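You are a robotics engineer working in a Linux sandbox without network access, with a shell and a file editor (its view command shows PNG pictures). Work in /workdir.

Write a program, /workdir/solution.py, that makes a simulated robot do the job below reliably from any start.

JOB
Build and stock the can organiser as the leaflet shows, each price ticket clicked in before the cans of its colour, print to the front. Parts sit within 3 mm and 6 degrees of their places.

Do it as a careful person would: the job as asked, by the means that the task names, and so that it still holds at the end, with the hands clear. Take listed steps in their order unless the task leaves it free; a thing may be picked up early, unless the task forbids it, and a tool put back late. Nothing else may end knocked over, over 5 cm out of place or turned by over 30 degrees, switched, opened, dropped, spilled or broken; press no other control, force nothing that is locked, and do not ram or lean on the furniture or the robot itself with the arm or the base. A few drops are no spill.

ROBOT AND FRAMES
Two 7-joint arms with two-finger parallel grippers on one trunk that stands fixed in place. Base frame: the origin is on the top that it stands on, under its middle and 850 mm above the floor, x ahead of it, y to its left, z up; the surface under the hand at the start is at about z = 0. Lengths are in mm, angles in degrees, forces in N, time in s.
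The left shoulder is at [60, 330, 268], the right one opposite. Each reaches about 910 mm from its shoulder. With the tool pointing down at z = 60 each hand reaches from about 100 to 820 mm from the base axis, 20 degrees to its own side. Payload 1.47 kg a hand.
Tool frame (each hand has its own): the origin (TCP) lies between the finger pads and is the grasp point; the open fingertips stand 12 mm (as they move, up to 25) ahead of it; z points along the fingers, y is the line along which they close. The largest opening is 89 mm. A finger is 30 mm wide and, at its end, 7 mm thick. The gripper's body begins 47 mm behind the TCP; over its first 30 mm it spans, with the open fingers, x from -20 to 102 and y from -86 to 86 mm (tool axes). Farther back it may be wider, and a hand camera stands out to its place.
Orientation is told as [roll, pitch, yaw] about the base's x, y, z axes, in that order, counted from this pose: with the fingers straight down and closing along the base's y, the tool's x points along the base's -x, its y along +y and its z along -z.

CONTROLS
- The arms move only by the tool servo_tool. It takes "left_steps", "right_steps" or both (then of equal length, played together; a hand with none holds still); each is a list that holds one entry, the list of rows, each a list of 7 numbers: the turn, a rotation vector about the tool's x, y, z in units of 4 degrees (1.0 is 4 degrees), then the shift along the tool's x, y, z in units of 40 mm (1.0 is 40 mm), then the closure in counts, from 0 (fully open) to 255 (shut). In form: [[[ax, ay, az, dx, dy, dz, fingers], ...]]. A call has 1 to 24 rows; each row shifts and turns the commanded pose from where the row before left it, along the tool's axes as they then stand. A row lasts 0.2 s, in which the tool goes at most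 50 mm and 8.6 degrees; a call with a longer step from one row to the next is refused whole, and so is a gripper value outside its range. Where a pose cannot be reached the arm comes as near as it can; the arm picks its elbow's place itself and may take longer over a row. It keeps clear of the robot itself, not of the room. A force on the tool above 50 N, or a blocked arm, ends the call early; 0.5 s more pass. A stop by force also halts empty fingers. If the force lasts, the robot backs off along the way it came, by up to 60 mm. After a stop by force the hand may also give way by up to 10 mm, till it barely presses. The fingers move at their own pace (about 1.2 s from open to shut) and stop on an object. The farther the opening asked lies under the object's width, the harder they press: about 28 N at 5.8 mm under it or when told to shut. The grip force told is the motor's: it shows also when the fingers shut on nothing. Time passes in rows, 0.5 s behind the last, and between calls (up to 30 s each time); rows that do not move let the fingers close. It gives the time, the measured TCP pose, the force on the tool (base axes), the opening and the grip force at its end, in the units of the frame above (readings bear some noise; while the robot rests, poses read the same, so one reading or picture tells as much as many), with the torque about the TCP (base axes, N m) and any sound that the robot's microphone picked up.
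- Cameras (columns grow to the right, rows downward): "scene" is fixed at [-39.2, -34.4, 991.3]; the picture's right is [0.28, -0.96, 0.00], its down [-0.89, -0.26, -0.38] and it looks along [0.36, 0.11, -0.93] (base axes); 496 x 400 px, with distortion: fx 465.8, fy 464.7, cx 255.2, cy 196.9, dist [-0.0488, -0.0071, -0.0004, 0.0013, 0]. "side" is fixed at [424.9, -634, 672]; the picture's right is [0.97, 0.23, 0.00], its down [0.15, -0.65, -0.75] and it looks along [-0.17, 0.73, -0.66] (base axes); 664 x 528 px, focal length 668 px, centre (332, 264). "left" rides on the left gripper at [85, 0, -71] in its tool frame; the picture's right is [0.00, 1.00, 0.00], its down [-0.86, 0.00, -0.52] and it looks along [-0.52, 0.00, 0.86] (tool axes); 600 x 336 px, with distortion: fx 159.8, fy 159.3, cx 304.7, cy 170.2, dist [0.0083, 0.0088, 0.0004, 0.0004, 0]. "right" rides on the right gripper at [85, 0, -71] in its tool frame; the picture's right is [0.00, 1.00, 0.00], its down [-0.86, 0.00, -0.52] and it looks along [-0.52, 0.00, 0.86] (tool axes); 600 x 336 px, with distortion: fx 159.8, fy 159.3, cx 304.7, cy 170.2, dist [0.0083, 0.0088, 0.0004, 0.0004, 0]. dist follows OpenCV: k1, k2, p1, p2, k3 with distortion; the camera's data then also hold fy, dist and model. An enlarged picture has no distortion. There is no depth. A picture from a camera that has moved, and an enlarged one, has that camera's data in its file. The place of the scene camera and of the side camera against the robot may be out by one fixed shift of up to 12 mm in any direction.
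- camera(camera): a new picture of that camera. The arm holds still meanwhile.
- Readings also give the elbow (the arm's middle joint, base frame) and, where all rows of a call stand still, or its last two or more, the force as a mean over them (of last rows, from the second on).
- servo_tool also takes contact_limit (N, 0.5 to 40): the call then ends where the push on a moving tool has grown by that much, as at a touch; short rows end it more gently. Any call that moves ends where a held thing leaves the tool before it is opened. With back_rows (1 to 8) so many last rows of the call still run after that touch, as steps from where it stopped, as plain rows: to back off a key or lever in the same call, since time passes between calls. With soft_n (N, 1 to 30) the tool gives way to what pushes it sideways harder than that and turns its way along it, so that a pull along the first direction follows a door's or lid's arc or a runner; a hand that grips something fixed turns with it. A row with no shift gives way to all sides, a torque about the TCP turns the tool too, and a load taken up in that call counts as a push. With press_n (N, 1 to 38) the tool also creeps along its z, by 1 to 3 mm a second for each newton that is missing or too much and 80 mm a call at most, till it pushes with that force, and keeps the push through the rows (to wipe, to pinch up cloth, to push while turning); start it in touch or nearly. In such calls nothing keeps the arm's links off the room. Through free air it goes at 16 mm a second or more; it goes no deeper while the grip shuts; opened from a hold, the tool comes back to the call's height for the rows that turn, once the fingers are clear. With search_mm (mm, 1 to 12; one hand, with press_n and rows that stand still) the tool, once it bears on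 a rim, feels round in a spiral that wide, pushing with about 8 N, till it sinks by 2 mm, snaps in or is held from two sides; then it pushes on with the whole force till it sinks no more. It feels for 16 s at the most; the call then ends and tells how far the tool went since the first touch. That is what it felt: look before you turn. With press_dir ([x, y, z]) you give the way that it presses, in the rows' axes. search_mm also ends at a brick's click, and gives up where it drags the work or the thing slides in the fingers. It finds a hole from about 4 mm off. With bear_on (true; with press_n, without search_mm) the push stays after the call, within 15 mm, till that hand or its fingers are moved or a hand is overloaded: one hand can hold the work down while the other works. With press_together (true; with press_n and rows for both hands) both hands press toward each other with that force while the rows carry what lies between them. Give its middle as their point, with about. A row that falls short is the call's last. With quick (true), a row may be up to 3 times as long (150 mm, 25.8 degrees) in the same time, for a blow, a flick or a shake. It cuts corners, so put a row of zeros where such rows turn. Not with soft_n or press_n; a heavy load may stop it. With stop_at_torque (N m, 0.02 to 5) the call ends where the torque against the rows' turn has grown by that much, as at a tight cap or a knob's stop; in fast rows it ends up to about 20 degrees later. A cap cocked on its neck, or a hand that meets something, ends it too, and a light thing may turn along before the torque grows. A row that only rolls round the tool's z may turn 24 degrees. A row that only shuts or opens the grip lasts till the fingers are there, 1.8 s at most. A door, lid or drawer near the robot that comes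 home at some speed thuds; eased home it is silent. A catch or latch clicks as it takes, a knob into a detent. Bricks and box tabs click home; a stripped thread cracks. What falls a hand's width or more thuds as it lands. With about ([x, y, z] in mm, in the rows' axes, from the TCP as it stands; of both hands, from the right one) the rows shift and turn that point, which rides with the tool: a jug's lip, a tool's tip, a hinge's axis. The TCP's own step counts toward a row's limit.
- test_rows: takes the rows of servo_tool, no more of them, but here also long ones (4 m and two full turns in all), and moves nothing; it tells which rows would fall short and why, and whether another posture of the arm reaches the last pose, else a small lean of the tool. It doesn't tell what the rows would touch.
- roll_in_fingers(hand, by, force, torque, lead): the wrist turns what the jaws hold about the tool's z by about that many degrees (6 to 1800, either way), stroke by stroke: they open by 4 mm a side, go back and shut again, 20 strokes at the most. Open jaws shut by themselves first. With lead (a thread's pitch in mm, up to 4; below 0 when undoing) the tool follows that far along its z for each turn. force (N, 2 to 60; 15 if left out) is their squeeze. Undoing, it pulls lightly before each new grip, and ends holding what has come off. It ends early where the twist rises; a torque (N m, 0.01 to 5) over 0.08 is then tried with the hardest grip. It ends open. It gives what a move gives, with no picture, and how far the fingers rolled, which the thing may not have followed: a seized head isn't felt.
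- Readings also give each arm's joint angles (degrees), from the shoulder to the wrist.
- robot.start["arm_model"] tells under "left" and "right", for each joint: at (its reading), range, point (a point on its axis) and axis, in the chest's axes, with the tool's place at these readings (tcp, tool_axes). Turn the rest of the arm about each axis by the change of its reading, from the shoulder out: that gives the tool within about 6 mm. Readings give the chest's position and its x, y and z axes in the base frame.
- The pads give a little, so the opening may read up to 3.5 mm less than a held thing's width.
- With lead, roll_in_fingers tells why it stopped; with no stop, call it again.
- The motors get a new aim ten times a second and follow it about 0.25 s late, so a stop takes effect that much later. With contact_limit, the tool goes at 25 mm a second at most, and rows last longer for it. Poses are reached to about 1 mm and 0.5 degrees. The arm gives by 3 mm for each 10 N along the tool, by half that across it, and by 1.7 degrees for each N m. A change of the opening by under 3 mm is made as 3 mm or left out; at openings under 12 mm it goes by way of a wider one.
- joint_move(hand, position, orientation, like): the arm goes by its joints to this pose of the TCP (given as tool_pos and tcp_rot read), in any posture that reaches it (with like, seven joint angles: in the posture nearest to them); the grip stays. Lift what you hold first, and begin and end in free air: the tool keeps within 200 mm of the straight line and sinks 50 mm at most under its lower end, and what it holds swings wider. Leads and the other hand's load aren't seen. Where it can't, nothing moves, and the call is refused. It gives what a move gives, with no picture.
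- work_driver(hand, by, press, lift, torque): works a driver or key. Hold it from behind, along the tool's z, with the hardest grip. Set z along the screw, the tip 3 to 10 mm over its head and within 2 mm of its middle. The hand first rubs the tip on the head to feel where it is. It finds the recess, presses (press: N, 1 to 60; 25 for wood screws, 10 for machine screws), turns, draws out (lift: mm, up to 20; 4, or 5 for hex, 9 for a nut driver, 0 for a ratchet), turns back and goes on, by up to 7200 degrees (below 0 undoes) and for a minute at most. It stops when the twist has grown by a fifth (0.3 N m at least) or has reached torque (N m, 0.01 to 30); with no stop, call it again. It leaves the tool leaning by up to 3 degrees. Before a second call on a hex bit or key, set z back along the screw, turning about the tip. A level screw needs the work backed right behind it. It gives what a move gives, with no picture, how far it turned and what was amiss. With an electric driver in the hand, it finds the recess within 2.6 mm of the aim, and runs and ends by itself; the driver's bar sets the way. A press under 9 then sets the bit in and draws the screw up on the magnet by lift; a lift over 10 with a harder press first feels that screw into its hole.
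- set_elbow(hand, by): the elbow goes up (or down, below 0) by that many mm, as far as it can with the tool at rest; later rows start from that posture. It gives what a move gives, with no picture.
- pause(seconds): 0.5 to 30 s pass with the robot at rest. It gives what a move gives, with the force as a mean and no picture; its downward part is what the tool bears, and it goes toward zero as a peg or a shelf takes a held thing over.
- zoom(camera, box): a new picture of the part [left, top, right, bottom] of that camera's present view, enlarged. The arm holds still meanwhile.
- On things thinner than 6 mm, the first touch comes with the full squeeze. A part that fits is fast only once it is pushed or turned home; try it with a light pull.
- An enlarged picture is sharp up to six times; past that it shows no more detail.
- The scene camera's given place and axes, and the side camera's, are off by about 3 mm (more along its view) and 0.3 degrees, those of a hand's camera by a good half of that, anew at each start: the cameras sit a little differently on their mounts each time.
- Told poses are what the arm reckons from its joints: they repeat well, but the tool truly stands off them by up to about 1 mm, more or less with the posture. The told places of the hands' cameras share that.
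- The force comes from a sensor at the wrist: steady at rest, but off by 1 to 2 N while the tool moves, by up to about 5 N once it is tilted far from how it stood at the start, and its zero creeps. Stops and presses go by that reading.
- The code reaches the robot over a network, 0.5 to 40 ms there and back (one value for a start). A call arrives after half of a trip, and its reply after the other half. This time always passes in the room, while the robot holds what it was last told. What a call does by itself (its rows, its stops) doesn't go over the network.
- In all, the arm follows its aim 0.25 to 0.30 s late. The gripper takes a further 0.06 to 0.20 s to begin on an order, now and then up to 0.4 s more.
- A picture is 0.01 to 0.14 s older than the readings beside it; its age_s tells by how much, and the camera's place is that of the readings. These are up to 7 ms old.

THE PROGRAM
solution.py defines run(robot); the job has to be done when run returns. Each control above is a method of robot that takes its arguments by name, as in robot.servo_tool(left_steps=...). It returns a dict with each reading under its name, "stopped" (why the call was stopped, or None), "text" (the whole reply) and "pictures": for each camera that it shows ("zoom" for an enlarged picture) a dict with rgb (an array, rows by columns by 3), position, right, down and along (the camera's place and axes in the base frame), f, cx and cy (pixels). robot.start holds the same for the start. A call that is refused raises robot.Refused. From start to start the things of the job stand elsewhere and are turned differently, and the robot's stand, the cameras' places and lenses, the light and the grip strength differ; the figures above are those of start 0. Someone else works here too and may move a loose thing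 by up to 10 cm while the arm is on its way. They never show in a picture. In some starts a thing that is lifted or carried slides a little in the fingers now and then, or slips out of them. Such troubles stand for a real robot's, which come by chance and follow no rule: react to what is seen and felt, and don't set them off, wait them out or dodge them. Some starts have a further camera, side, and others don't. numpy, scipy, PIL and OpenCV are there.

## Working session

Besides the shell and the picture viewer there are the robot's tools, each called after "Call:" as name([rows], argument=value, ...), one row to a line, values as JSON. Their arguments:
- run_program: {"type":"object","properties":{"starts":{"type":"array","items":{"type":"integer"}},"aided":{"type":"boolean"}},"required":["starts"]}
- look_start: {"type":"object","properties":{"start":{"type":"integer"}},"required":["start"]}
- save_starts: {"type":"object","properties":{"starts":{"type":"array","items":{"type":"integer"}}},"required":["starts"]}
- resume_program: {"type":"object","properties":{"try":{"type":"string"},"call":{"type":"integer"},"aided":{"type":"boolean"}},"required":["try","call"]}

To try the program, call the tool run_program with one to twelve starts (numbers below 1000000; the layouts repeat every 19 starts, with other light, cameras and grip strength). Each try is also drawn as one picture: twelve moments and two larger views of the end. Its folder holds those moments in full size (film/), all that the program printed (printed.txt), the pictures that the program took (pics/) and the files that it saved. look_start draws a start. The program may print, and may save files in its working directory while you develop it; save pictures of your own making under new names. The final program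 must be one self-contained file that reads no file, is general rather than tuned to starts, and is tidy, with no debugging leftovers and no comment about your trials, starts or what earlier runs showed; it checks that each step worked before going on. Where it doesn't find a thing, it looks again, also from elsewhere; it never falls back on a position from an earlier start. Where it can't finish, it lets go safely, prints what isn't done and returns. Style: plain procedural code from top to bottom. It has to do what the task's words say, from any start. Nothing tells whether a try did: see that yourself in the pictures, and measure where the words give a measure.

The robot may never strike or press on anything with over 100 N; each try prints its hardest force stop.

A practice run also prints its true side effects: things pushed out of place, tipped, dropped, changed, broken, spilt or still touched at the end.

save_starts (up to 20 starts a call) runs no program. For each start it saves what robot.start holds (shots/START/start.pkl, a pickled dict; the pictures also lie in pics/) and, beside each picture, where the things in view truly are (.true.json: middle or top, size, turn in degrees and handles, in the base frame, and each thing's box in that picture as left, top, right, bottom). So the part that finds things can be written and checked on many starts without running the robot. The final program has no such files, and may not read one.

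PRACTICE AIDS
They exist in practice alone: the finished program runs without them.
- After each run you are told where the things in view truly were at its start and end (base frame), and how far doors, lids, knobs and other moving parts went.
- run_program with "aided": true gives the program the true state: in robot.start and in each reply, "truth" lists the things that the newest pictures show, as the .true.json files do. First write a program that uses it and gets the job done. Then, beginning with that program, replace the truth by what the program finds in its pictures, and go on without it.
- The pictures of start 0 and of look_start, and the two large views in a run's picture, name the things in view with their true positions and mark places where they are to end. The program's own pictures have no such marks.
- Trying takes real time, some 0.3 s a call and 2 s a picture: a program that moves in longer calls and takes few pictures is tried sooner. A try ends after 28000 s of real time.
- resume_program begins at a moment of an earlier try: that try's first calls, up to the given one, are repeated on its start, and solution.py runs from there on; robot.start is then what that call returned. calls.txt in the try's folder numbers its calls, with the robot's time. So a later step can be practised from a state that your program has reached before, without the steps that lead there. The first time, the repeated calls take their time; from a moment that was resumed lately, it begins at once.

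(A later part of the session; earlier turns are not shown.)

```bash
cd /workdir && cat src/d_see.py
```

```text
# ---------------------------------------------------------------------------------------------
# Seeing

# How far a thing that stands level may be out, along and about its own axes.
LEVEL = (9, 9, 0, 0, 0, 9)


def camera_pose(picture):
    pose = shift(*picture["position"])
    pose[:3, :3] = np.transpose([picture["right"], picture["down"], picture["along"]])
    return pose


def as_view(picture, correction):
    """A picture with its colour cast and exposure evened out, and the camera that took it."""
    image = picture["rgb"].astype(np.float32)
    pixels = image.reshape(-1, 3)[::7] + 1
    cast = np.median(pixels / pixels.mean(1, keepdims=True), 0)
    image = image / cast
    return SimpleNamespace(image=(image / np.median(pixels.mean(1))).astype(np.float32),
                           pose=camera_pose(picture) @ correction, f=picture["f"],
                           centre=np.array([picture["cx"], picture["cy"]]), covers=[])


def project(view, points):
    seen = transform(inverse(view.pose), points)
    return seen[..., :2] / np.maximum(seen[..., 2:], 1e-3) * view.f + view.centre


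def sample(image, pixels):
    """The image's values at these places (rows by columns by 2), NaN outside of it."""
    pixels = np.clip(pixels, -99, 9999).astype(np.float32)
    return cv2.remap(image, pixels[..., 0], pixels[..., 1], cv2.INTER_LINEAR,
                     borderMode=cv2.BORDER_CONSTANT, borderValue=(np.nan,) * 3)


def hidden(view, points):
    """Which points have something known between them and the camera."""
    covered = np.zeros(len(points), bool)
    for item in view.covers:
        size = item.half + (item.radius, item.radius, 0)
        start = transform(item.inward, points)
        way = transform(item.inward, [view.pose[:3, 3]]) - start + 1e-9
        a, b = (-size - start) / way, (size - start) / way
        enter, leave = np.minimum(a, b).max(1), np.maximum(a, b).min(1)
        if item.radius > 0:
            pace = np.linalg.norm(way[:, :2], axis=1)
            nearest = -(start * way)[:, :2].sum(1) / pace ** 2
            miss = np.linalg.norm((start + nearest[:, None] * way)[:, :2], axis=1)
            chord = np.sqrt(np.maximum(item.radius ** 2 - miss ** 2, 0)) / pace
            enter, leave = np.maximum(enter, nearest - chord), np.minimum(leave, nearest + chord)
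        covered |= (np.maximum(enter, 0.01) < leave) & (enter < 1)
    return covered


def edge_points(corners, colour, spacing):
    """Points along a closed outline: each row holds the place, the direction, and the colour inside."""
    rows = []
    for a, b in zip(corners, np.roll(corners, -1, 0)):
        length = np.linalg.norm(b - a)
        count = int(max(length / spacing, 3))
        for share in (np.arange(count) + 1) / (count + 1):
            rows.append([*(a + share * (b - a)), *((b - a) / length), *TINTS[colour]])
    return np.array(rows)


def silhouette(view, pose, corners, colour, spacing):
    """Edge points round a convex body as this view shows it, in the body's frame."""
    pixels = project(view, transform(pose, corners)).astype(np.float32)
    hull = cv2.convexHull(pixels, clockwise=False, returnPoints=False)[:, 0]
    return edge_points(corners[hull], colour, spacing)


def rectangle(width, depth, z=0.0):
    """Corners in the order that the edge points of an outline seen from above need."""
    return np.array([(-1, -1, 0), (-1, 1, 0), (1, 1, 0), (1, -1, 0)]) * (width / 2, depth / 2, 0) + (0, 0, z)


def facing(view, pose):
    """How squarely the camera faces the front of a part, from -1 (its back) to 1."""
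    sight = transform(inverse(pose), [view.pose[:3, 3]])[0]
    return -sight[1] / np.linalg.norm(sight)


def part_edges(view, pose, kind, colour):
    """Edge points round a plate or ticket, with its tabs if it has fallen, and round its label."""
    width, thickness, height = SIZES[kind]
    cut = CORNER_CUTS[kind]
    corners = np.r_[rectangle(width, thickness), rectangle(width, thickness, height - cut),
                    rectangle(width - 2 * cut, thickness, height)]
    edges = silhouette(view, pose, corners, colour, 4)
    for tab in TABS[kind] if pose[2, 2] < 0.8 else ():
        corners = np.r_[rectangle(TAB_WIDTH, 4), rectangle(TAB_WIDTH, 4, -TAB_DEPTH)] + (tab, 0, 0)
        edges = np.r_[edges, silhouette(view, pose, corners, colour, 3)]
        edges = edges[(np.abs(edges[:, 0] - tab) > TAB_WIDTH / 2 + 1) | (np.abs(edges[:, 2]) > 0.5)]
    if kind == "ticket" and facing(view, pose) > 0.15:
        half, low, high = LABEL[0] / 2, LABEL[1], LABEL[2]
        label = np.insert([(-half, low), (-half, high), (half, high), (half, low)], 1, -thickness / 2, axis=1)
        return np.r_[edges, edge_points(label, "white", 3)]
    return edges


def base_edges(view, pose, slots):
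    body = np.r_[rectangle(*BASE_SIZE[:2]), rectangle(*BASE_SIZE[:2], -BASE_SIZE[2])]
    rows = [edge_points(transform(slot, rectangle(*SLOT_SIZE)), "black", 5) for slot in slots]
    return np.concatenate([silhouette(view, pose, body, "black", 10)] + rows)


def measure_edges(view, pose, edges, reach):
    """Find each edge point in the picture, up to so many mm from where the pose puts it.

    Returns the points that are in view, their normals in the picture, where they were found
    along these normals, and how distinct they are.
    """
    points = transform(pose, edges[:, :3])
    pixels = project(view, points)
    along = project(view, transform(pose, edges[:, :3] + edges[:, 3:6])) - pixels
    along /= np.linalg.norm(along, axis=1, keepdims=True) + 1e-9
    normals = along[:, ::-1] * (1, -1)
    scale = view.f / np.linalg.norm(pose[:3, 3] - view.pose[:3, 3])
    span = max(reach * scale, 2.0)
    offsets = np.arange(-np.ceil(span) - 2, np.ceil(span) + 2.1, 0.5)
    lines = pixels[:, None] + offsets[:, None] * normals[:, None]
    colours = sum(sample(view.image, lines + side * along[:, None]) for side in (-1, 0, 1)) / 3
    tint = (colours * edges[:, None, 6:]).sum(2)
    usable = np.isfinite(tint).all(1) & ~hidden(view, points)
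    if not usable.any():
        return edges[:0, :3], normals[:0], offsets[:0], offsets[:0]
    tint, brightness = tint[usable], colours[usable].mean(2)
    fall = cv2.GaussianBlur(tint[:, :-4] - tint[:, 4:], (5, 1), 1)
    offsets, rows = offsets[2:-2], np.arange(len(fall))
    best = np.argmax((fall * (1 - 0.5 * (offsets / offsets[-1]) ** 2))[:, 1:-1], 1) + 1
    before, peak, after = fall[rows, best - 1], fall[rows, best], fall[rows, best + 1]
    fine = np.clip(0.5 * (before - after) / np.minimum(before - 2 * peak + after, -1e-6), -1, 1)
    found = (pixels * normals).sum(1)[usable] + offsets[best] + 0.5 * fine
    contrast = peak / (brightness[rows, best + 2] + 0.15)
    return edges[usable, :3], normals[usable], found, np.clip((contrast - 0.04) / 0.12, 0, 1)


def edge_errors(view, pose, measured):
    points, normals, found, _ = measured
    return (project(view, transform(pose, points)) * normals).sum(1) - found


def fit_pose(views, pose, edges_of, doubt=LEVEL, reaches=(5, 2.5, 1.2)):
    """Shift and turn a pose until the edges lie on those in the pictures.

    The doubt says how far the pose may be out along and about each of its own axes.
    Returns the pose and the share of the edge points in view that agree with it.
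    """
    scale = np.mean([view.f / np.linalg.norm(pose[:3, 3] - view.pose[:3, 3]) for view in views])
    values, fitted = np.zeros(7), pose

    def errors_at(trial):
        return np.concatenate([edge_errors(view, trial, some) for view, some in zip(views, measured)])

    def residuals(trial):
        # The last unknown is how much blur and glare make the outline swell.
        errors = errors_at(pose @ nudge(trial[:6] * doubt)) / scale + 0.6 * np.tanh(trial[6] / 2)
        return np.r_[np.arcsinh(errors * 8 / reach) * reach / 8 * weights, 0.7 * trial]

    for reach in reaches:
        measured = [measure_edges(view, fitted, edges_of(view, fitted), reach) for view in views]
        weights = np.concatenate([some[3] for some in measured])
        if weights.sum() < 8:
            return pose, 0.0
        values = least_squares(residuals, values).x
        fitted = pose @ nudge(values[:6] * doubt)
    return fitted, np.mean((np.abs(errors_at(fitted)) < max(0.7 * scale, 0.8)) & (weights > 0.2))


def camera_correction(views, base, slots):
    """How a camera sits on its mount, from views of the base between which the hand has turned."""
    values = np.zeros(12)
    told = [view.pose for view in views]
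    for reach in (6, 3, 1.2):
        pose = base @ nudge(values[6:])
        measured = [measure_edges(view, pose, base_edges(view, pose, slots), reach) for view in views]

        def residuals(trial):
            errors = [trial * (0.3, 0.3, 0.3, 3, 3, 3, 0, 0, 3, 3, 3, 0)]
            for view, start, some in zip(views, told, measured):
                view.pose = start @ nudge(trial[:6])
                errors.append(edge_errors(view, base @ nudge(trial[6:]), some) * some[3])
            return np.concatenate(errors)

        values = least_squares(residuals, values, loss="soft_l1", f_scale=reach / 4).x
    return nudge(values[:6])


def carried(pose, edges):
    return np.c_[transform(pose, edges[:, :3]), edges[:, 3:6] @ pose[:3, :3].T, edges[:, 6:]]


def top_edges(kind, colour):
    """Edge points round the top face of a plate or ticket."""
    width, thickness, height = SIZES[kind]
    return edge_points(rectangle(width - 2 * CORNER_CUTS[kind], thickness, height), colour, 3)


def rim_edges(radii):
    """Edge points on circles round the lid of a can."""
    return np.array([(radius * np.cos(angle), radius * np.sin(angle), SIZES["can"][2],
                      np.sin(angle), -np.cos(angle), 0, *TINTS["white"])
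                     for radius in radii for angle in np.radians(np.arange(0, 360, 3))])


def search(view, edges, middle, radius, yaws=(0,), count=1, grain=2.0, lines=False):
    """The upright poses round a middle at which these level edges match the picture best, with scores.

    With lines, it does not matter which side of an edge is the brighter one.
    """
    def directions(x, y):
        return np.stack([x * x - y * y, 2 * x * y] if lines else [x, y], -1)

    extent = int(np.linalg.norm(edges[:, :2], axis=1).max() / grain) + 2
    span = int(radius / grain)
    grid = np.arange(-span - extent, span + extent + 1) * grain
    plane = np.dstack([*np.meshgrid(grid, grid), np.zeros((len(grid),) * 2)]) + middle
    blur = max(0.3 * grain * view.f / np.linalg.norm(view.pose[:3, 3] - middle), 0.7)
    smooth = cv2.GaussianBlur(view.image, (0, 0), blur)
    layers = []
    for level in np.unique(edges[:, [2, 6, 7, 8]], axis=0):
        colours = sample(smooth, project(view, plane + (0, 0, level[0])))
        tint = (colours @ level[1:]).astype(np.float32)
        x, y = cv2.Sobel(tint, -1, 1, 0) / 4, cv2.Sobel(tint, -1, 0, 1) / 4
        size = np.hypot(x, y) + (0.04 + 0.1 * colours.mean(2)) * (0.25 if lines else 1)
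        slope = np.nan_to_num(directions(x / size, y / size))
        layers.append((slope, edges[(edges[:, [2, 6, 7, 8]] == level).all(1)]))
    scores = np.zeros((len(yaws), 2 * span + 1, 2 * span + 1), np.float32)
    for score, yaw in zip(scores, yaws):
        for slope, some in layers:
            some = carried(turn("z", yaw), some)
            columns, rows = np.round(some[:, :2].T / grain).astype(int) + extent
            stencil = np.zeros((2 * extent + 1, 2 * extent + 1, 2), np.float32)
            np.add.at(stencil, (rows, columns), directions(some[:, 4], -some[:, 3]))
            score += cv2.matchTemplate(slope, stencil, cv2.TM_CCORR) / len(edges)
    best, found = scores.max(0), []
    for _ in range(count):
        row, column = np.unravel_index(np.argmax(best), best.shape)
        place = middle + grain * np.array([column - span, row - span, 0])
        found.append((upright(*place, yaws[np.argmax(scores[:, row, column])]), best[row, column]))
        best[max(row - 12, 0):row + 13, max(column - 12, 0):column + 13] = -1
    return found


def fit_can(view, pose, reach=6):
    """Find a standing can by its lid, whose pull tab also tells how it is turned. Returns pose and score."""
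    rim = rim_edges(RIM_RADII)
    lid = np.r_[rim, edge_points(rectangle(*PULL_TAB[0]) + PULL_TAB[1], "white", 0.2)]
    (pose, _), = search(view, rim, pose[:3, 3], reach, grain=0.4, lines=True)
    (pose, _), = search(view, lid, pose[:3, 3], 3, np.arange(0, 360, 4), grain=0.6, lines=True)
    return search(view, lid, pose[:3, 3], 1.3, yaw_of(pose) + np.arange(-4, 5), grain=0.3, lines=True)[0]


def surface_colours(view, pose, points, normals):
    """The colours at those points of a body's surface that face the camera."""
    world = transform(pose, points)
    sight = view.pose[:3, 3] - world
    in_front = (sight * (normals @ pose[:3, :3].T)).sum(1) > 0.12 * np.linalg.norm(sight, axis=1)
    colours = sample(view.image, project(view, world)[None])[0]
    return colours[in_front & np.isfinite(colours).all(1) & ~hidden(view, world)]


def can_colour(view, pose):
    """The colour of a can's shoulder and side, or None if it is none of the three."""
    rings = ((25.3, 103, 0.5), (26.5, 97, 0), (26.5, 88, 0), (26.5, 78, 0), (26.5, 68, 0))
    rows = np.array([(r * np.cos(a), r * np.sin(a), z, np.cos(a), np.sin(a), up)
                     for r, z, up in rings for a in np.radians(np.arange(0, 360, 6))])
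    colours = surface_colours(view, pose, rows[:, :3], rows[:, 3:])
    if len(colours) < 15:
        return None
    warmth = (colours[:, 0] - colours[:, 2]) / (colours.sum(1) + 0.3)
    low, high = np.percentile(warmth, (30, 70))
    view.note = (round(low, 2), round(high, 2), round(np.percentile(colours.mean(1), 30), 2), len(colours))  # DEV
    if high > 0.12:
        return "orange"
    if low < -0.08:
        return "blue"
    return "black" if np.percentile(colours.mean(1), 30) < 0.6 else None


def ticket_colour(view, pose):
    """The colour of a ticket's top, or None if that is hidden."""
    top = np.array([(x, y, SIZES["ticket"][2]) for x in range(-18, 19, 2) for y in (-1, 0, 1)])
    colours = surface_colours(view, pose, top, np.tile((0, 0, 1), (len(top), 1)))
    if len(colours) < 15:
        return None
    warmth = np.median((colours[:, 0] - colours[:, 2]) / (colours.sum(1) + 0.3))
    view.note = (warmth, np.median(colours))  # DEV
    return "orange" if warmth > 0.12 else "blue" if warmth < -0.1 else "black"


def shows_print(view, pose):
    """Whether the face of a ticket that the camera sees bears the white price label."""
    side = -np.sign(facing(view, pose))
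    points = np.array([(x, 4 * side, z) for x in range(-18, 19, 2) for z in range(8, 25, 2)])
    top = np.array([(x, 0, SIZES["ticket"][2]) for x in range(-18, 19, 2)])
    face = surface_colours(view, pose, points, np.tile((0, side, 0), (len(points), 1)))
    edge = surface_colours(view, pose, top, np.tile((0, 0, 1), (len(top), 1)))
    if len(face) < 30 or len(edge) < 5 or abs(facing(view, pose)) < 0.15:
        return None
    view.note = (np.percentile(face.min(1), 70), np.median(edge.min(1)))  # DEV
    return np.percentile(face.min(1), 70) > 1.5 * np.median(edge.min(1))


def look(cell, camera, pose=None, size=None):
    """An enlarged view that takes in a box standing on a pose, or else all that the camera sees."""
    lens = cell.robot.start["pictures"][camera]
    frame = np.array(lens["rgb"].shape[1::-1])
    low, high = np.zeros(2), frame
    if camera in HANDS:
        call(cell, "pause", seconds=0.5)
    if pose is not None:
        mount = tool_pose(cell, camera) @ cell.mounts[camera] if camera in HANDS else camera_pose(lens)
        sight = SimpleNamespace(pose=mount, f=lens["f"], centre=(lens["cx"], lens["cy"]))
        corners = transform(pose, np.r_[rectangle(*size[:2]), rectangle(*size)])
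        pixels = np.clip(project(sight, corners), 0, frame)
        half = max(np.max(np.ptp(pixels, axis=0) / frame), 0.17) * frame / 2
        middle = np.clip((pixels.min(0) + pixels.max(0)) / 2, half, frame - half)
        low, high = middle - half, middle + half
    reply = call(cell, "zoom", camera=camera, box=[int(value) for value in (*low, *high)])
    view = as_view(reply["pictures"]["zoom"], cell.corrections.get(camera, np.eye(4)))
    view.calibrated = camera in cell.corrections
    for hand in HANDS:
        tool, gap = tool_pose(cell, hand), reading(cell, hand, "finger_gap")
        view.covers += [block(tool @ shift(0, side * (gap / 2 + 8), -50), (30, 15, 50 + fingertip(gap)))
                        for side in (-1, 1)] + [block(tool @ shift(z=-200), (44, 120, 160))]
    view.covers += [part_block(part, -3 if part.kind == "can" else -1) for part in cell.parts]
    return view


def group_edges(view, pose, members):
    """Edge points of several parts, each given with its pose in the frame of the group."""
    return np.concatenate([np.zeros((0, 9))] + [
        carried(local, part_edges(view, pose @ local, part.kind, part.colour)) for part, local in members])


def empty_slots(cell):
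    taken = [part.step for part in cell.parts]
    return [seat_pose(np.eye(4), step) @ shift(tab)
            for step, (kind, *_) in enumerate(LEAFLET) if step not in taken for tab in TABS[kind]]


def fit_base(cell, view, pose, reaches=(5, 2.5, 1.2)):
    """Fit the base, with the plates that stand in it."""
    members = [(part, seat_pose(np.eye(4), part.step)) for part in cell.parts
               if part.step is not None and part.kind != "can"]

    def edges_of(_, trial):
        return np.r_[base_edges(view, trial, empty_slots(cell)), group_edges(view, trial, members)]

    level = upright(*pose[:2, 3], BASE_SIZE[2], yaw_of(pose))
    pose, _ = fit_pose([view], level, edges_of, reaches=reaches[:2])
    # Until a camera has been calibrated, it may be out along its line of sight.
    pose, share = fit_pose([view], pose, edges_of, (9, 9, 0 if view.calibrated else 1.5, 0, 0, 9), reaches[1:])
    return upright(*pose[:2, 3], BASE_SIZE[2], yaw_of(pose)), share


def fit_parts(view, pose, parts, doubt=LEVEL, reaches=(5, 2.5, 1.2)):
    """Fit parts that keep their places to each other. Returns the move that does it, and the share."""
    members = [(part, inverse(pose) @ part.pose) for part in parts]
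    fitted, share = fit_pose([view], pose, lambda _, trial: group_edges(view, trial, members), doubt, reaches)
    return fitted @ inverse(pose), share


def fit_freely(views, part, pose, reaches, doubt=(6, 6, 6, 12, 12, 12)):
    """Fit a part that may lie in any way to several views. Returns the pose and the share."""
    middle = shift(z=SIZES[part.kind][2] / 2)

    def edges_of(view, trial):
        return carried(inverse(middle), part_edges(view, trial @ inverse(middle), part.kind, part.colour))

    fitted, share = fit_pose(views, pose @ middle, edges_of, doubt, reaches)
    return fitted @ inverse(middle), share


def slope_field(views, colour, twins, axes):
    """At each point of a grid, the way in which the views show the colour to grow, leaving out its twins."""
    grid = np.stack(np.meshgrid(*axes, indexing="ij"), -1)
    field = np.zeros(grid.shape, np.float32)
    for view in views:
        image = cv2.GaussianBlur(view.image, (0, 0), 1.5)
        for twin in twins:
            width, thickness, height = np.add(SIZES[twin.kind], (3, 3, 1.5))
            corners = transform(twin.pose, np.r_[rectangle(width, thickness), rectangle(width, thickness, height)])
            cv2.fillConvexPoly(image, cv2.convexHull(project(view, corners).astype(np.int32)), (np.nan,) * 3)
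        colours = sample(image, project(view, grid).reshape(len(grid), -1, 2)).reshape(grid.shape)
        tint = colours @ TINTS[colour]
        slope = np.stack(np.gradient(tint if colour == "black" else np.maximum(tint, 0)), -1)
        size = np.linalg.norm(slope, axis=3) + 0.02 + 0.05 * colours.mean(3)
        field += np.nan_to_num(slope / size[..., None]) / len(views)
    return field


def search_freely(views, part, twins, middle, radius=130, grain=2.5):
    """Poses round a middle at which the outline of a plate or ticket, lying in any way, matches the views."""
    low = np.r_[middle[:2] - radius, -5]
    axes = [np.arange(start, start + span, grain) for start, span in zip(low, (2 * radius, 2 * radius, 115))]
    sharp = slope_field(views, part.colour, twins, axes)
    centre = shift(z=SIZES[part.kind][2] / 2)
    edges = carried(inverse(centre), edge_points(profile(part.kind), part.colour, SIZES[part.kind][0] / 7))
    inward = np.cross(edges[:, 3:6], (0, 1, 0))

    def scores(poses, field):
        places = np.clip((transform(poses, edges[:, :3]) - low) / grain + 0.5, 0, np.subtract(field.shape[:3], 1))
        slopes = field[tuple(np.moveaxis(places.astype(int), 2, 0))]
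        return ((slopes @ poses[:, :3, :3]) * inward).sum(2).mean(1)

    def scatter(count, distance, degrees):
        moves = np.tile(np.eye(4), (count, 1, 1))
        moves[:, :3, :3] = Rotation.from_rotvec(np.radians(rng.normal(0, degrees, (count, 3)))).as_matrix()
        moves[:, :3, 3] = rng.normal(0, distance, (count, 3))
        return moves

    # Many random poses: nearly flat, on a side edge or anyhow, low down or on other parts. The best are improved.
    rng = np.random.default_rng(0)
    yaws = np.array([turn("z", yaw) for yaw in range(360)])[rng.integers(0, 360, 70000)]
    lies = ((turn("x", 90), 9, 22), (turn("y", 90), 2, 22), (np.eye(4), 150, 22), (turn("x", 90), 14, 80))
    poses = np.concatenate([yaws @ lie @ scatter(len(yaws), 0, spread) for lie, spread, _ in lies])
    heights = np.concatenate([rng.uniform(0, highest, len(yaws)) for _, _, highest in lies])
    poses[:, 2, 3] = heights - transform(poses, edges[:, :3])[..., 2].min(1)
    poses[:, :2, 3] = middle[:2] + rng.uniform(-radius, radius, (len(poses), 2)) * 0.85
    for count, blur in ((6000, 4), (3000, 3), (1500, 2.5), (800, 2), (500, 1.5), (400, 1)):
        field = gaussian_filter(sharp, np.array([blur, blur, blur, 0]) / grain)
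        poses = poses[np.argsort(-scores(poses, field))[:count]]
        for _ in range(4):
            trials = np.r_[poses, np.tile(poses, (5, 1, 1)) @ scatter(5 * count, 0.6 * blur, 1.6 * blur)]
            poses = trials[scores(trials, field).reshape(6, count).argmax(0) * count + np.arange(count)]
    found = []
    for pose in poses[np.argsort(-scores(poses, sharp))]:
        if all(apart(pose, item)[0] > 6 or pose[:3, 2] @ item[:3, 2] < 0.96 for item in found):
            found.append(pose)
    return [pose @ inverse(centre) for pose in found[:6]]


def is_vacant(cell, kind, pose):
    """Whether a plate or ticket at this pose would lie outside of all the known parts."""
    width, _, height = SIZES[kind]
    points = list(product(np.linspace(-0.4, 0.4, 5) * width, (0,), np.linspace(0.2, 0.8, 3) * height))
    room = gaps([part_block(part) for part in cell.parts], transform(pose, points)[:, None], np.zeros(1))
    return np.median(room.min(1)) > 2.5


def spot_part(cell, views, part, middle):
    """The pose in which these views show a plate or ticket round a middle, however it lies, or None."""
    poses = search_freely(views, part, [item for item in cell.parts if item.colour == part.colour], middle)
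    for view, z in zip(views, (CARRIER_TOP, CARRIER_TOP + TAB_DEPTH) * 2):
        standing = search(view, top_edges(part.kind, part.colour), np.r_[middle[:2], z], 130, range(0, 180, 3), 5)
        poses += [pose for pose, _ in standing if all(apart(pose, item.pose)[0] > 22 for item in cell.parts)][:2]
    spins = (0, 180) if part.kind == "ticket" else (0,)
    fits = [fit_freely(views, part, pose @ turn("z", spin), (2, 1.2))
            for pose in poses + [part.pose] if is_vacant(cell, part.kind, pose) for spin in spins]
    fits.sort(key=lambda fit: -fit[1])
    fits += [fit_freely(views, part, pose, (5, 2.5, 1.2)) for pose in [fit[0] for fit in fits[:4]] + [part.pose]]
    pose, share = max((fit for fit in fits if is_vacant(cell, part.kind, fit[0])),
                      key=lambda fit: fit[1], default=(part.pose, 0))
    log(cell, "spotted", part.kind, part.colour, pose, share, "tilt", np.degrees(np.arccos(pose[2, 2])), truth(cell, part, pose), [fit[1] for fit in fits])  # DEV
    return pose if share > 0.48 else None


def spot_can(cell, views, part, middle):
    """The pose in which these views show a standing can round a middle, or None."""
    rim, best, highest = rim_edges(RIM_RADII[::2]), None, 0.25
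    for view, z in product(views[:2], (0, CARRIER_TOP)):
        for pose, _ in search(view, rim, np.r_[middle[:2], z], 130, count=8, grain=1.5, lines=True):
            colours = [can_colour(some, pose) for some in views]
            if colours.count(part.colour) > 1 and all(apart(pose, item.pose)[0] > 24 for item in cell.parts):
                score = np.mean([search(some, rim, pose[:3, 3], 2, grain=1, lines=True)[0][1] for some in views])
                log(cell, "can spotted", pose, score, colours, verbose=True)  # DEV
                if score > highest:
                    best, highest = pose, score
    return best
```

```bash
cd /workdir && sed -n 1,400p src/e_job.py
```

```text
# ---------------------------------------------------------------------------------------------
# Finding the things

def new_part(kind, colour, pose):
    return SimpleNamespace(kind=kind, colour=colour, pose=pose, step=None, misses=0)


def move_base(cell, pose):
    """Note a new pose of the base, and of all that stands in it."""
    for part in cell.parts:
        if part.step is not None:
            part.pose = pose @ inverse(cell.base) @ part.pose
    cell.base = pose


def views_over(cell, point, size, height=330, ahead=30):
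    """Views from above of a place, one after the other, each from elsewhere."""
    for hand in sorted(HANDS, key=lambda name: np.linalg.norm(point - SHOULDERS[name])):
        for side in (0, 180, 90, -90):
            poses = [upright(*point[:2], height, side + yaw) @ shift(ahead + x) @ DOWN
                     for yaw in (0, 30, -30) for x in (0, -30, 40)]
            if hover(cell, hand, poses):
                yield hand, look(cell, hand, shift(*point), size)


def find_rack(cell):
    """Find the rack with the plates. It also tells where the furniture stands."""
    slots = [(kind, colour, upright(x, y, 0, yaw)) for kind, colour, x, y, yaw in RACK_SLOTS]
    edges = np.concatenate([carried(slot, top_edges(kind, colour)) for kind, colour, slot in slots])
    middle = np.array([330, 380, CARRIER_TOP])
    for camera in ("right", "left", "scene"):
        view = look(cell, camera, shift(*middle), (420, 600, 60))
        for pose, _ in search(view, edges, middle, 200, np.arange(-12, 13, 2), 2):
            parts = [new_part(kind, colour, pose @ slot) for kind, colour, slot in slots]
            view.covers += [part_block(part, -1) for part in parts]
            move, share = fit_parts(view, pose, parts)
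            del view.covers[-len(parts):]
            log(cell, "rack", camera, move @ pose, share)  # DEV
            if share > 0.5:
                cell.parts += [new_part(part.kind, part.colour, move @ part.pose) for part in parts]
                cell.anchor = (move @ pose)[:3, 3] * (1, 1, 0)
                return
    raise RuntimeError("the rack with the plates was not found")


def spot_base(cell, view, middle, radius):
    """Look for the base in one view, however it is turned. Returns whether it was there."""
    slots = [edge_points(transform(slot, rectangle(*SLOT_SIZE)), "black", 4) for slot in empty_slots(cell)]
    tops = [carried(seat_pose(np.eye(4), part.step), top_edges(part.kind, part.colour))
            for part in cell.parts if part.step is not None]
    edges = np.concatenate([edge_points(rectangle(*BASE_SIZE[:2]), "black", 8)] + slots + tops)
    fits = [fit_base(cell, view, pose) for pose, _ in search(view, edges, middle, radius, np.arange(0, 360, 2), 3)]
    pose, share = max(fits, key=lambda fit: fit[1])
    log(cell, "base spotted", pose, [fit[1] for fit in fits])  # DEV
    if share > 0.55:
        move_base(cell, pose)
    return share > 0.55


def find_base(cell):
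    middle = cell.anchor + (-20, -250, 0) if cell.base is None else cell.base[:3, 3] * (1, 1, 0)
    middle, size = middle + (0, 0, BASE_SIZE[2]), (400, 400, 0)
    if not spot_base(cell, look(cell, cell.active, shift(*middle), size), middle, 150):
        if not any(spot_base(cell, view, middle, 170) for _, view in views_over(cell, middle, size)):
            raise RuntimeError("the base was not found")


def calibrate(cell, hand):
    """Learn how a hand's camera sits on its mount, from two views of the base."""
    views, yaws = [], np.arange(0, 360, 30)
    for _ in range(4):
        poses = [upright(*cell.base[:2, 3], 200, yaw) @ shift(out) @ DOWN for yaw in yaws for out in (20, -20)]
        if not hover(cell, hand, poses):
            break
        view = look(cell, hand, cell.base, (*BASE_SIZE[:2], 0))
        pose, share = fit_base(cell, view, cell.base, (9, 3, 1.2))
        log(cell, "calibration view", hand, pose, share)  # DEV
        if share < 0.6 or views and apart(pose, cell.base)[0] > 8:
            views = []
            find_base(cell)
            continue
        move_base(cell, pose)
        views.append(view)
        if len(views) == 2:
            cell.corrections[hand] = camera_correction(views, cell.base, empty_slots(cell))
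            log(cell, "correction", cell.corrections[hand][:3, 3], apart(np.eye(4), cell.corrections[hand])[1])  # DEV
            return
        now = yaw_of(tool_pose(cell, hand) @ DOWN)
        yaws = [yaw for yaw in range(0, 360, 30) if abs(wrapped(yaw - now)) > 110]


def missing(cell, kind):
    """The colours of the parts of a kind whose whereabouts are not known."""
    colours = [step[1] for step in LEAFLET if step[0] == kind]
    for part in cell.parts:
        if part.kind == kind:
            colours.remove(part.colour)
    return colours


def confirm(cell, hand, part):
    """Zoom in on a place where a can or ticket seems to stand, and note it if one does."""
    width, _, height = SIZES[part.kind]
    ball = transform(part.pose, [(0, 0, height)])[None], np.array([10])
    if gaps(obstacles(cell), *ball).min() < -5:
        return
    view = look(cell, hand, part.pose, (width + 20, width + 20, height))
    if part.kind == "can":
        part.pose, score = fit_can(view, part.pose)
        found, colour = score > 0.26, can_colour(view, part.pose)
    else:
        move, score = fit_parts(view, part.pose, [part])
        part.pose = move @ part.pose
        found, colour = score > 0.55, ticket_colour(view, part.pose)
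    log(cell, "  confirm", part.kind, part.colour, part.pose, score, colour, getattr(view, "note", None))  # DEV
    if found and colour in missing(cell, part.kind) and part.colour in (colour, None):
        cell.parts.append(new_part(part.kind, colour, part.pose))


def find_stock(cell):
    """Find the cans and tickets whose whereabouts are not known."""
    middle = cell.anchor + TRAY_FROM_RACK + (0, 0, CARRIER_TOP)
    for hand, view in views_over(cell, middle + (0, 0, 50), (270, 270, 0)):
        for pose, score in search(view, rim_edges(RIM_RADII[::2]), middle, 220, count=10, grain=1.5, lines=True):
            if missing(cell, "can") and score > 0.3:
                confirm(cell, hand, new_part("can", None, pose))
        for colour in ("orange", "blue", "black"):
            if colour not in missing(cell, "ticket"):
                continue
            in_row = [part.pose @ shift(side * TICKET_PITCH) for part in cell.parts for side in (1, -1)
                      if part.kind == "ticket" and part.step is None and colour == "black"]
            spotted = search(view, top_edges("ticket", colour), middle - (95, 0, 0), 130, np.arange(-180, 0, 4), 3)
            for pose in in_row + [pose for pose, _ in spotted]:
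                if colour in missing(cell, "ticket"):
                    confirm(cell, hand, new_part("ticket", colour, pose))
        if len(cell.parts) == len(LEAFLET):
            return
    raise RuntimeError("not all cans and tickets were found")


def survey(cell):
    """Find all the things of the job, and calibrate both hand cameras."""
    raised = cell.aim["right"].copy()
    raised[[0, 2], 3] = 380, 370
    servo(cell, "right", (raised, 45))
    find_rack(cell)
    cell.rest = {hand: rest_posture(cell, hand) for hand in HANDS}
    find_base(cell)
    calibrate(cell, "right")
    find_stock(cell)
    calibrate(cell, "left")


def follow_carrier(cell, view, part, radius=0):
    """Note how the rack or the tray that a part came in has moved, by what still stands in it."""
    kinds = PLATES if part.kind in PLATES else ("can", "ticket")
    group = [item for item in cell.parts if item.kind in kinds and item.step is None and stands(item)]
    members = [item for item in group if item.kind != "can"]
    if not members:
        return
    middle = shift(*np.mean([item.pose[:2, 3] for item in members], 0), CARRIER_TOP)
    move, share = fit_parts(view, middle, members)
    if share < 0.4 and radius:
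        tops = [carried(levelled(inverse(middle) @ item.pose), top_edges(item.kind, item.colour))
                for item in members]
        (pose, _), = search(view, np.concatenate(tops), middle[:3, 3], radius, range(-60, 61, 2))
        moved = [new_part(item.kind, item.colour, pose @ inverse(middle) @ item.pose) for item in members]
        move, share = fit_parts(imagine(view, covers=[part_block(item, -1) for item in moved]), pose, moved)
        move = move @ pose @ inverse(middle)
    log(cell, "  carrier", apart(move @ middle, middle), share, verbose=not radius)  # DEV
    if share > 0.5:
        for item in [item for item in group if item is not part] + [part]:
            item.pose = move @ item.pose
        cell.vacated = [(kind, move @ slot if kind in kinds else slot) for kind, slot in cell.vacated]


def find_again(cell, part, last=None):
    """Look from several sides for a part that has gone from its place, or fell on its way from there."""
    log(cell, "LOST", part.kind, part.colour, part.pose, last, cell.heard)  # DEV
    cell.parts = [item for item in cell.parts if item is not part]
    if last is None:
        for _, view in islice(views_over(cell, part.pose[:3, 3], (440, 440, 60)), 1):
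            follow_carrier(cell, view, part, 130)
    first = part.pose[:2, 3]
    last = first if last is None else last[:2]
    places = list(np.linspace(last, first, int(np.ceil(np.linalg.norm(last - first) / 150)) + 1))
    everywhere = product(np.linspace(110, cell.anchor[0] + 190, 4), cell.anchor[1] + np.linspace(100, -650, 6))
    spot, level, height = (spot_can, 110, 330) if part.kind == "can" else (spot_part, CARRIER_TOP, 240)
    for place in places + sorted(everywhere, key=lambda other_place: np.linalg.norm(other_place - last)):
        middle = np.r_[place, level]
        views = [view for _, view in islice(views_over(cell, middle, (260, 260, 40), height, -30), 4)]
        pose = spot(cell, views, part, middle) if len(views) > 1 else None
        if pose is not None:
            part.pose = pose
            cell.parts.append(part)
            return
    raise RuntimeError(f"a {part.colour} {part.kind} was not found again")


def measure_part(view, part):
    """Where a view shows a part that is about where it should be, or None."""
    if part.kind == "can":
        pose, share = fit_can(view, part.pose)
        view.share = share  # DEV
        return pose if share > 0.28 else None
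    if not stands(part):
        pose, share = fit_freely([view], part, part.pose, (2.5, 1.2), (1, 1, 1, 0.5, 0.5, 0.5))
        view.share = share  # DEV
        return pose if share > 0.45 else None
    # A plate may lean either way in its slot.
    fits = [fit_freely([view], part, levelled(part.pose) @ turn("x", lean), (5, 2.5, 1.2), (9, 9, 0, 3, 0, 9))
            for lean in ((0,) if part.kind == "ticket" else (0, 4.5, -4.5))]
    pose, share = fits[0] if fits[0][1] > 0.9 else max(fits, key=lambda fit: fit[1])
    view.share = share  # DEV
    return pose if share > 0.55 else None


def see_part(cell, part):
    """Measure a part afresh from above. Returns whether it is still about where it was."""
    width, _, height = SIZES[part.kind]
    depth = 150 if "stop" in part.kind and stands(part) and part.step is None else 60
    view = look(cell, cell.active, part.pose, (width + 30, depth, height))
    if part.kind in PLATES and stands(part) and part.step is None:
        follow_carrier(cell, view, part)
    pose = measure_part(view, part)
    log(cell, "  seen", pose, view.share, pose is not None and apart(pose, part.pose), pose is not None and tilt_of(pose), truth(cell, part, pose))  # DEV
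    if pose is None:
        return False
    part.pose = pose
    if part.kind == "ticket" and shows_print(view, pose) not in (facing(view, pose) > 0, None):
        part.pose = pose @ turn("z", 180)
        log(cell, "PRINT FLIPPED")  # DEV
    return True


def see_base(cell):
    """Measure the base afresh from above. Returns whether it is still about where it was."""
    view = look(cell, cell.active, cell.base, (*BASE_SIZE[:2], 60))
    pose, share = fit_base(cell, view, cell.base)
    log(cell, "  base", pose, "moved", apart(pose, cell.base), share, verbose=share > 0.6)  # DEV
    if share > 0.45:
        move_base(cell, pose)
    return share > 0.45


# ---------------------------------------------------------------------------------------------
# Handling one part

def shut_on(cell, hand, width):
    """Shut the fingers. Returns whether they have met something of this width."""
    # The fingertips advance as they close, so they go all the way only once they have met it.
    for gap in (width - 9, 0):
        set_fingers(cell, hand, gap)
        log(cell, "  grip", reading(cell, hand, "finger_gap"), reading(cell, hand, "contact_force"), verbose=True)  # DEV
        if abs(reading(cell, hand, "finger_gap") - width) > (2.5 if width < 9 else 4):
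            return False
    return True


def come_down(cell, hand, goal, clear, beyond):
    """Come down to a pose, feeling the way over the last stretch and a little beyond.

    Returns how far short of the pose that ended, or None if the arm could not follow.
    """
    way = way_in(goal)
    near = shift(*way * clear) @ goal
    height = max(cell.aim[hand][2, 3] - near[2, 3], 0)
    caution = {} if cell.margins == MARGINS[0] else {"contact_limit": 15}
    stopped = (servo(cell, hand, (shift(z=height) @ near, 20), (near, 35), **caution)
               or servo(cell, hand, (shift(*way * -beyond) @ goal, 4), contact_limit=7))
    if not stopped and apart(tool_pose(cell, hand), cell.aim[hand])[0] > 3 + beyond:
        log(cell, "FELL SHORT", tool_pose(cell, hand), cell.aim[hand])  # DEV
        return None
    return (tool_pose(cell, hand) - goal)[:3, 3] @ way


def rise(cell, hand, height, way=(0, 0, 1)):
    start = cell.aim[hand]
    clear = shift(*np.multiply(way, 14)) @ start
    return servo(cell, hand, (clear, 7), (shift(z=height - 14) @ clear, 35))


def press_down(cell, hand, rows, **options):
    down = tool_pose(cell, hand)[:3, :3].T @ (0, 0, -1)
    stopped = servo_rows(cell, hand, np.zeros((rows, 6)), press_dir=down.tolist(), **options)
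    cell.aim[hand] = tool_pose(cell, hand)
    log(cell, "   pressed", options, cell.aim[hand][:3, 3], reading(cell, hand, "contact_force"), cell.heard)  # DEV
    return stopped or ""


def approach(cell, plan, gap):
    """Bring a hand over a part and measure that afresh. Returns whether the plan still fits it."""
    part, before = plan.part, plan.part.pose
    take_turn(cell, plan.hand)
    set_fingers(cell, plan.hand, gap)
    if not arrive(cell, plan.hand, plan.posture):
        return False
    if not see_part(cell, part):
        if part.step is None:
            find_again(cell, part)
        else:
            find_base(cell)
        return False
    if part.kind == "can":
        plan.grasp = turn("z", yaw_of(before) - yaw_of(part.pose)) @ plan.grasp
    return part.kind == "can" or apart(before, part.pose)[1] < 15


def drag(cell, plan):
    """Press the shut fingertips on a fallen part, draw it along the planned path, and see where it lies."""
    hand, part = plan.hand, plan.part
    if not approach(cell, plan, 0):
        return
    over, before = cell.aim[hand], middle_of(part)
    above = come_down(cell, hand, grasp_frame(part) @ plan.grasp, 30, 15)
    start = tool_pose(cell, hand)
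    log(cell, "  on the part", above, reading(cell, hand, "contact_force"))  # DEV
    if above is not None and above < 12:
        press_down(cell, hand, 5, press_n=8, bear_on=True)
        legs = [(shift(*spot) @ cell.aim[hand], 2) for spot in plan.path]
        servo(cell, hand, *legs, press_n=8, press_dir=(-start[2, :3]).tolist(), bear_on=True)
    end = cell.aim[hand] = tool_pose(cell, hand)
    log(cell, "  dragged", (end - start)[:3, 3], reading(cell, hand, "contact_force"))  # DEV
    rise(cell, hand, over[2, 3] - end[2, 3])
    find_again(cell, part, before + (end - start)[:3, 3])
    part.misses = 0
    if np.linalg.norm(middle_of(part) - before) < 10:
        cell.failed[hand] += list(postures(hand, over))


def grip(cell, plan):
    """Take hold of a part. Returns whether the fingers have it."""
    hand, part, width = plan.hand, plan.part, grip_width(plan.part.kind, plan.grasp)
    if not approach(cell, plan, open_gap(width)):
        return False
    over, goal = cell.aim[hand], grasp_frame(part) @ plan.grasp
    # To pinch a fallen part by its edges, the fingertips first feel for the ground beside it.
    by_edges = width > 9 and not stands(part)
    above = come_down(cell, hand, goal, 36, 6 * by_edges)
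    log(cell, "  reached", above, reading(cell, hand, "contact_force"), verbose=stands(part))  # DEV
    if above is not None and above < 3:
        if by_edges:
            servo(cell, hand, (shift(*way_in(goal) * 1.2) @ tool_pose(cell, hand), 3))
        if shut_on(cell, hand, width):
            missed = (inverse(goal) @ tool_pose(cell, hand))[:3, 3] * (1, 0, 1)
            cell.held[hand] = held_part(part, plan.grasp @ shift(*missed))
            return True
    log(cell, "GRIP FAILED", above, tool_pose(cell, hand), reading(cell, hand, "finger_gap"))  # DEV
    if not stands(part):
        cell.failed[hand] += list(postures(hand, over))
        part.misses += 1
    elif above is None:
        cell.failed[hand].append(plan.posture)
    set_fingers(cell, hand, open_gap(width))
    rise(cell, hand, over[2, 3] - cell.aim[hand][2, 3], way_in(goal))
    return False


def let_go(cell, hand):
    """Take the weight off the hand, open it, and rise."""
    held = cell.held[hand]
    if reading(cell, hand, "contact_force")[2] > 1.5:
        eased = cell.aim[hand].copy()
        eased[2, 3] = tool_pose(cell, hand)[2, 3] + 0.5
        servo(cell, hand, (eased, 5))
    log(cell, "  let go", reading(cell, hand, "contact_force"), verbose=True)  # DEV
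    set_fingers(cell, hand, release_gap(held.width))
    cell.held[hand] = None
    rise(cell, hand, carry_height(cell, held.part))


def hand_over(cell, seat):
    """Pass the held part to the other hand, which takes it by a better grasp."""
    giver, taker = active_first(cell)
    held, plan = cell.held[giver], plan_hand_over(cell, seat)
    if plan is None:
        raise RuntimeError(f"no hand can bring the {held.part.kind} to its place")
    taking = held_part(held.part, plan.grasp)
    set_fingers(cell, taker, open_gap(taking.width))
    offered = plan.pose @ inverse(held.in_hand)
    if not arrive(cell, giver, plan.postures[giver]) or servo(cell, giver, (offered, 20)):
        return
    goal = held.part.pose @ plan.grasp
    if holds(cell, giver) and arrive(cell, taker, plan.postures[taker]):
        if not servo(cell, taker, (goal @ shift(z=-40), 15)):
            servo(cell, taker, (goal, 4), contact_limit=7)
        log(cell, "  taker", (inverse(goal) @ tool_pose(cell, taker))[:3, 3], truth(cell, held.part))  # DEV
        if apart(tool_pose(cell, taker), goal)[0] < 3 and shut_on(cell, taker, taking.width):
            cell.held, cell.active = {giver: None, taker: taking}, taker
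        empty = other(cell.active)
        set_fingers(cell, empty, release_gap(held.width) if empty == giver else open_gap(taking.width))
        servo(cell, empty, (cell.aim[empty] @ shift(z=-30), 7), (cell.aim[empty] @ shift(z=-70), 20))
        log(cell, "HANDED OVER", cell.active == taker)  # DEV
    take_turn(cell, cell.active)


def is_caught(cell, hand):
    """Feel whether the tabs of the held part are in their slots: there they cannot be moved aside."""
```

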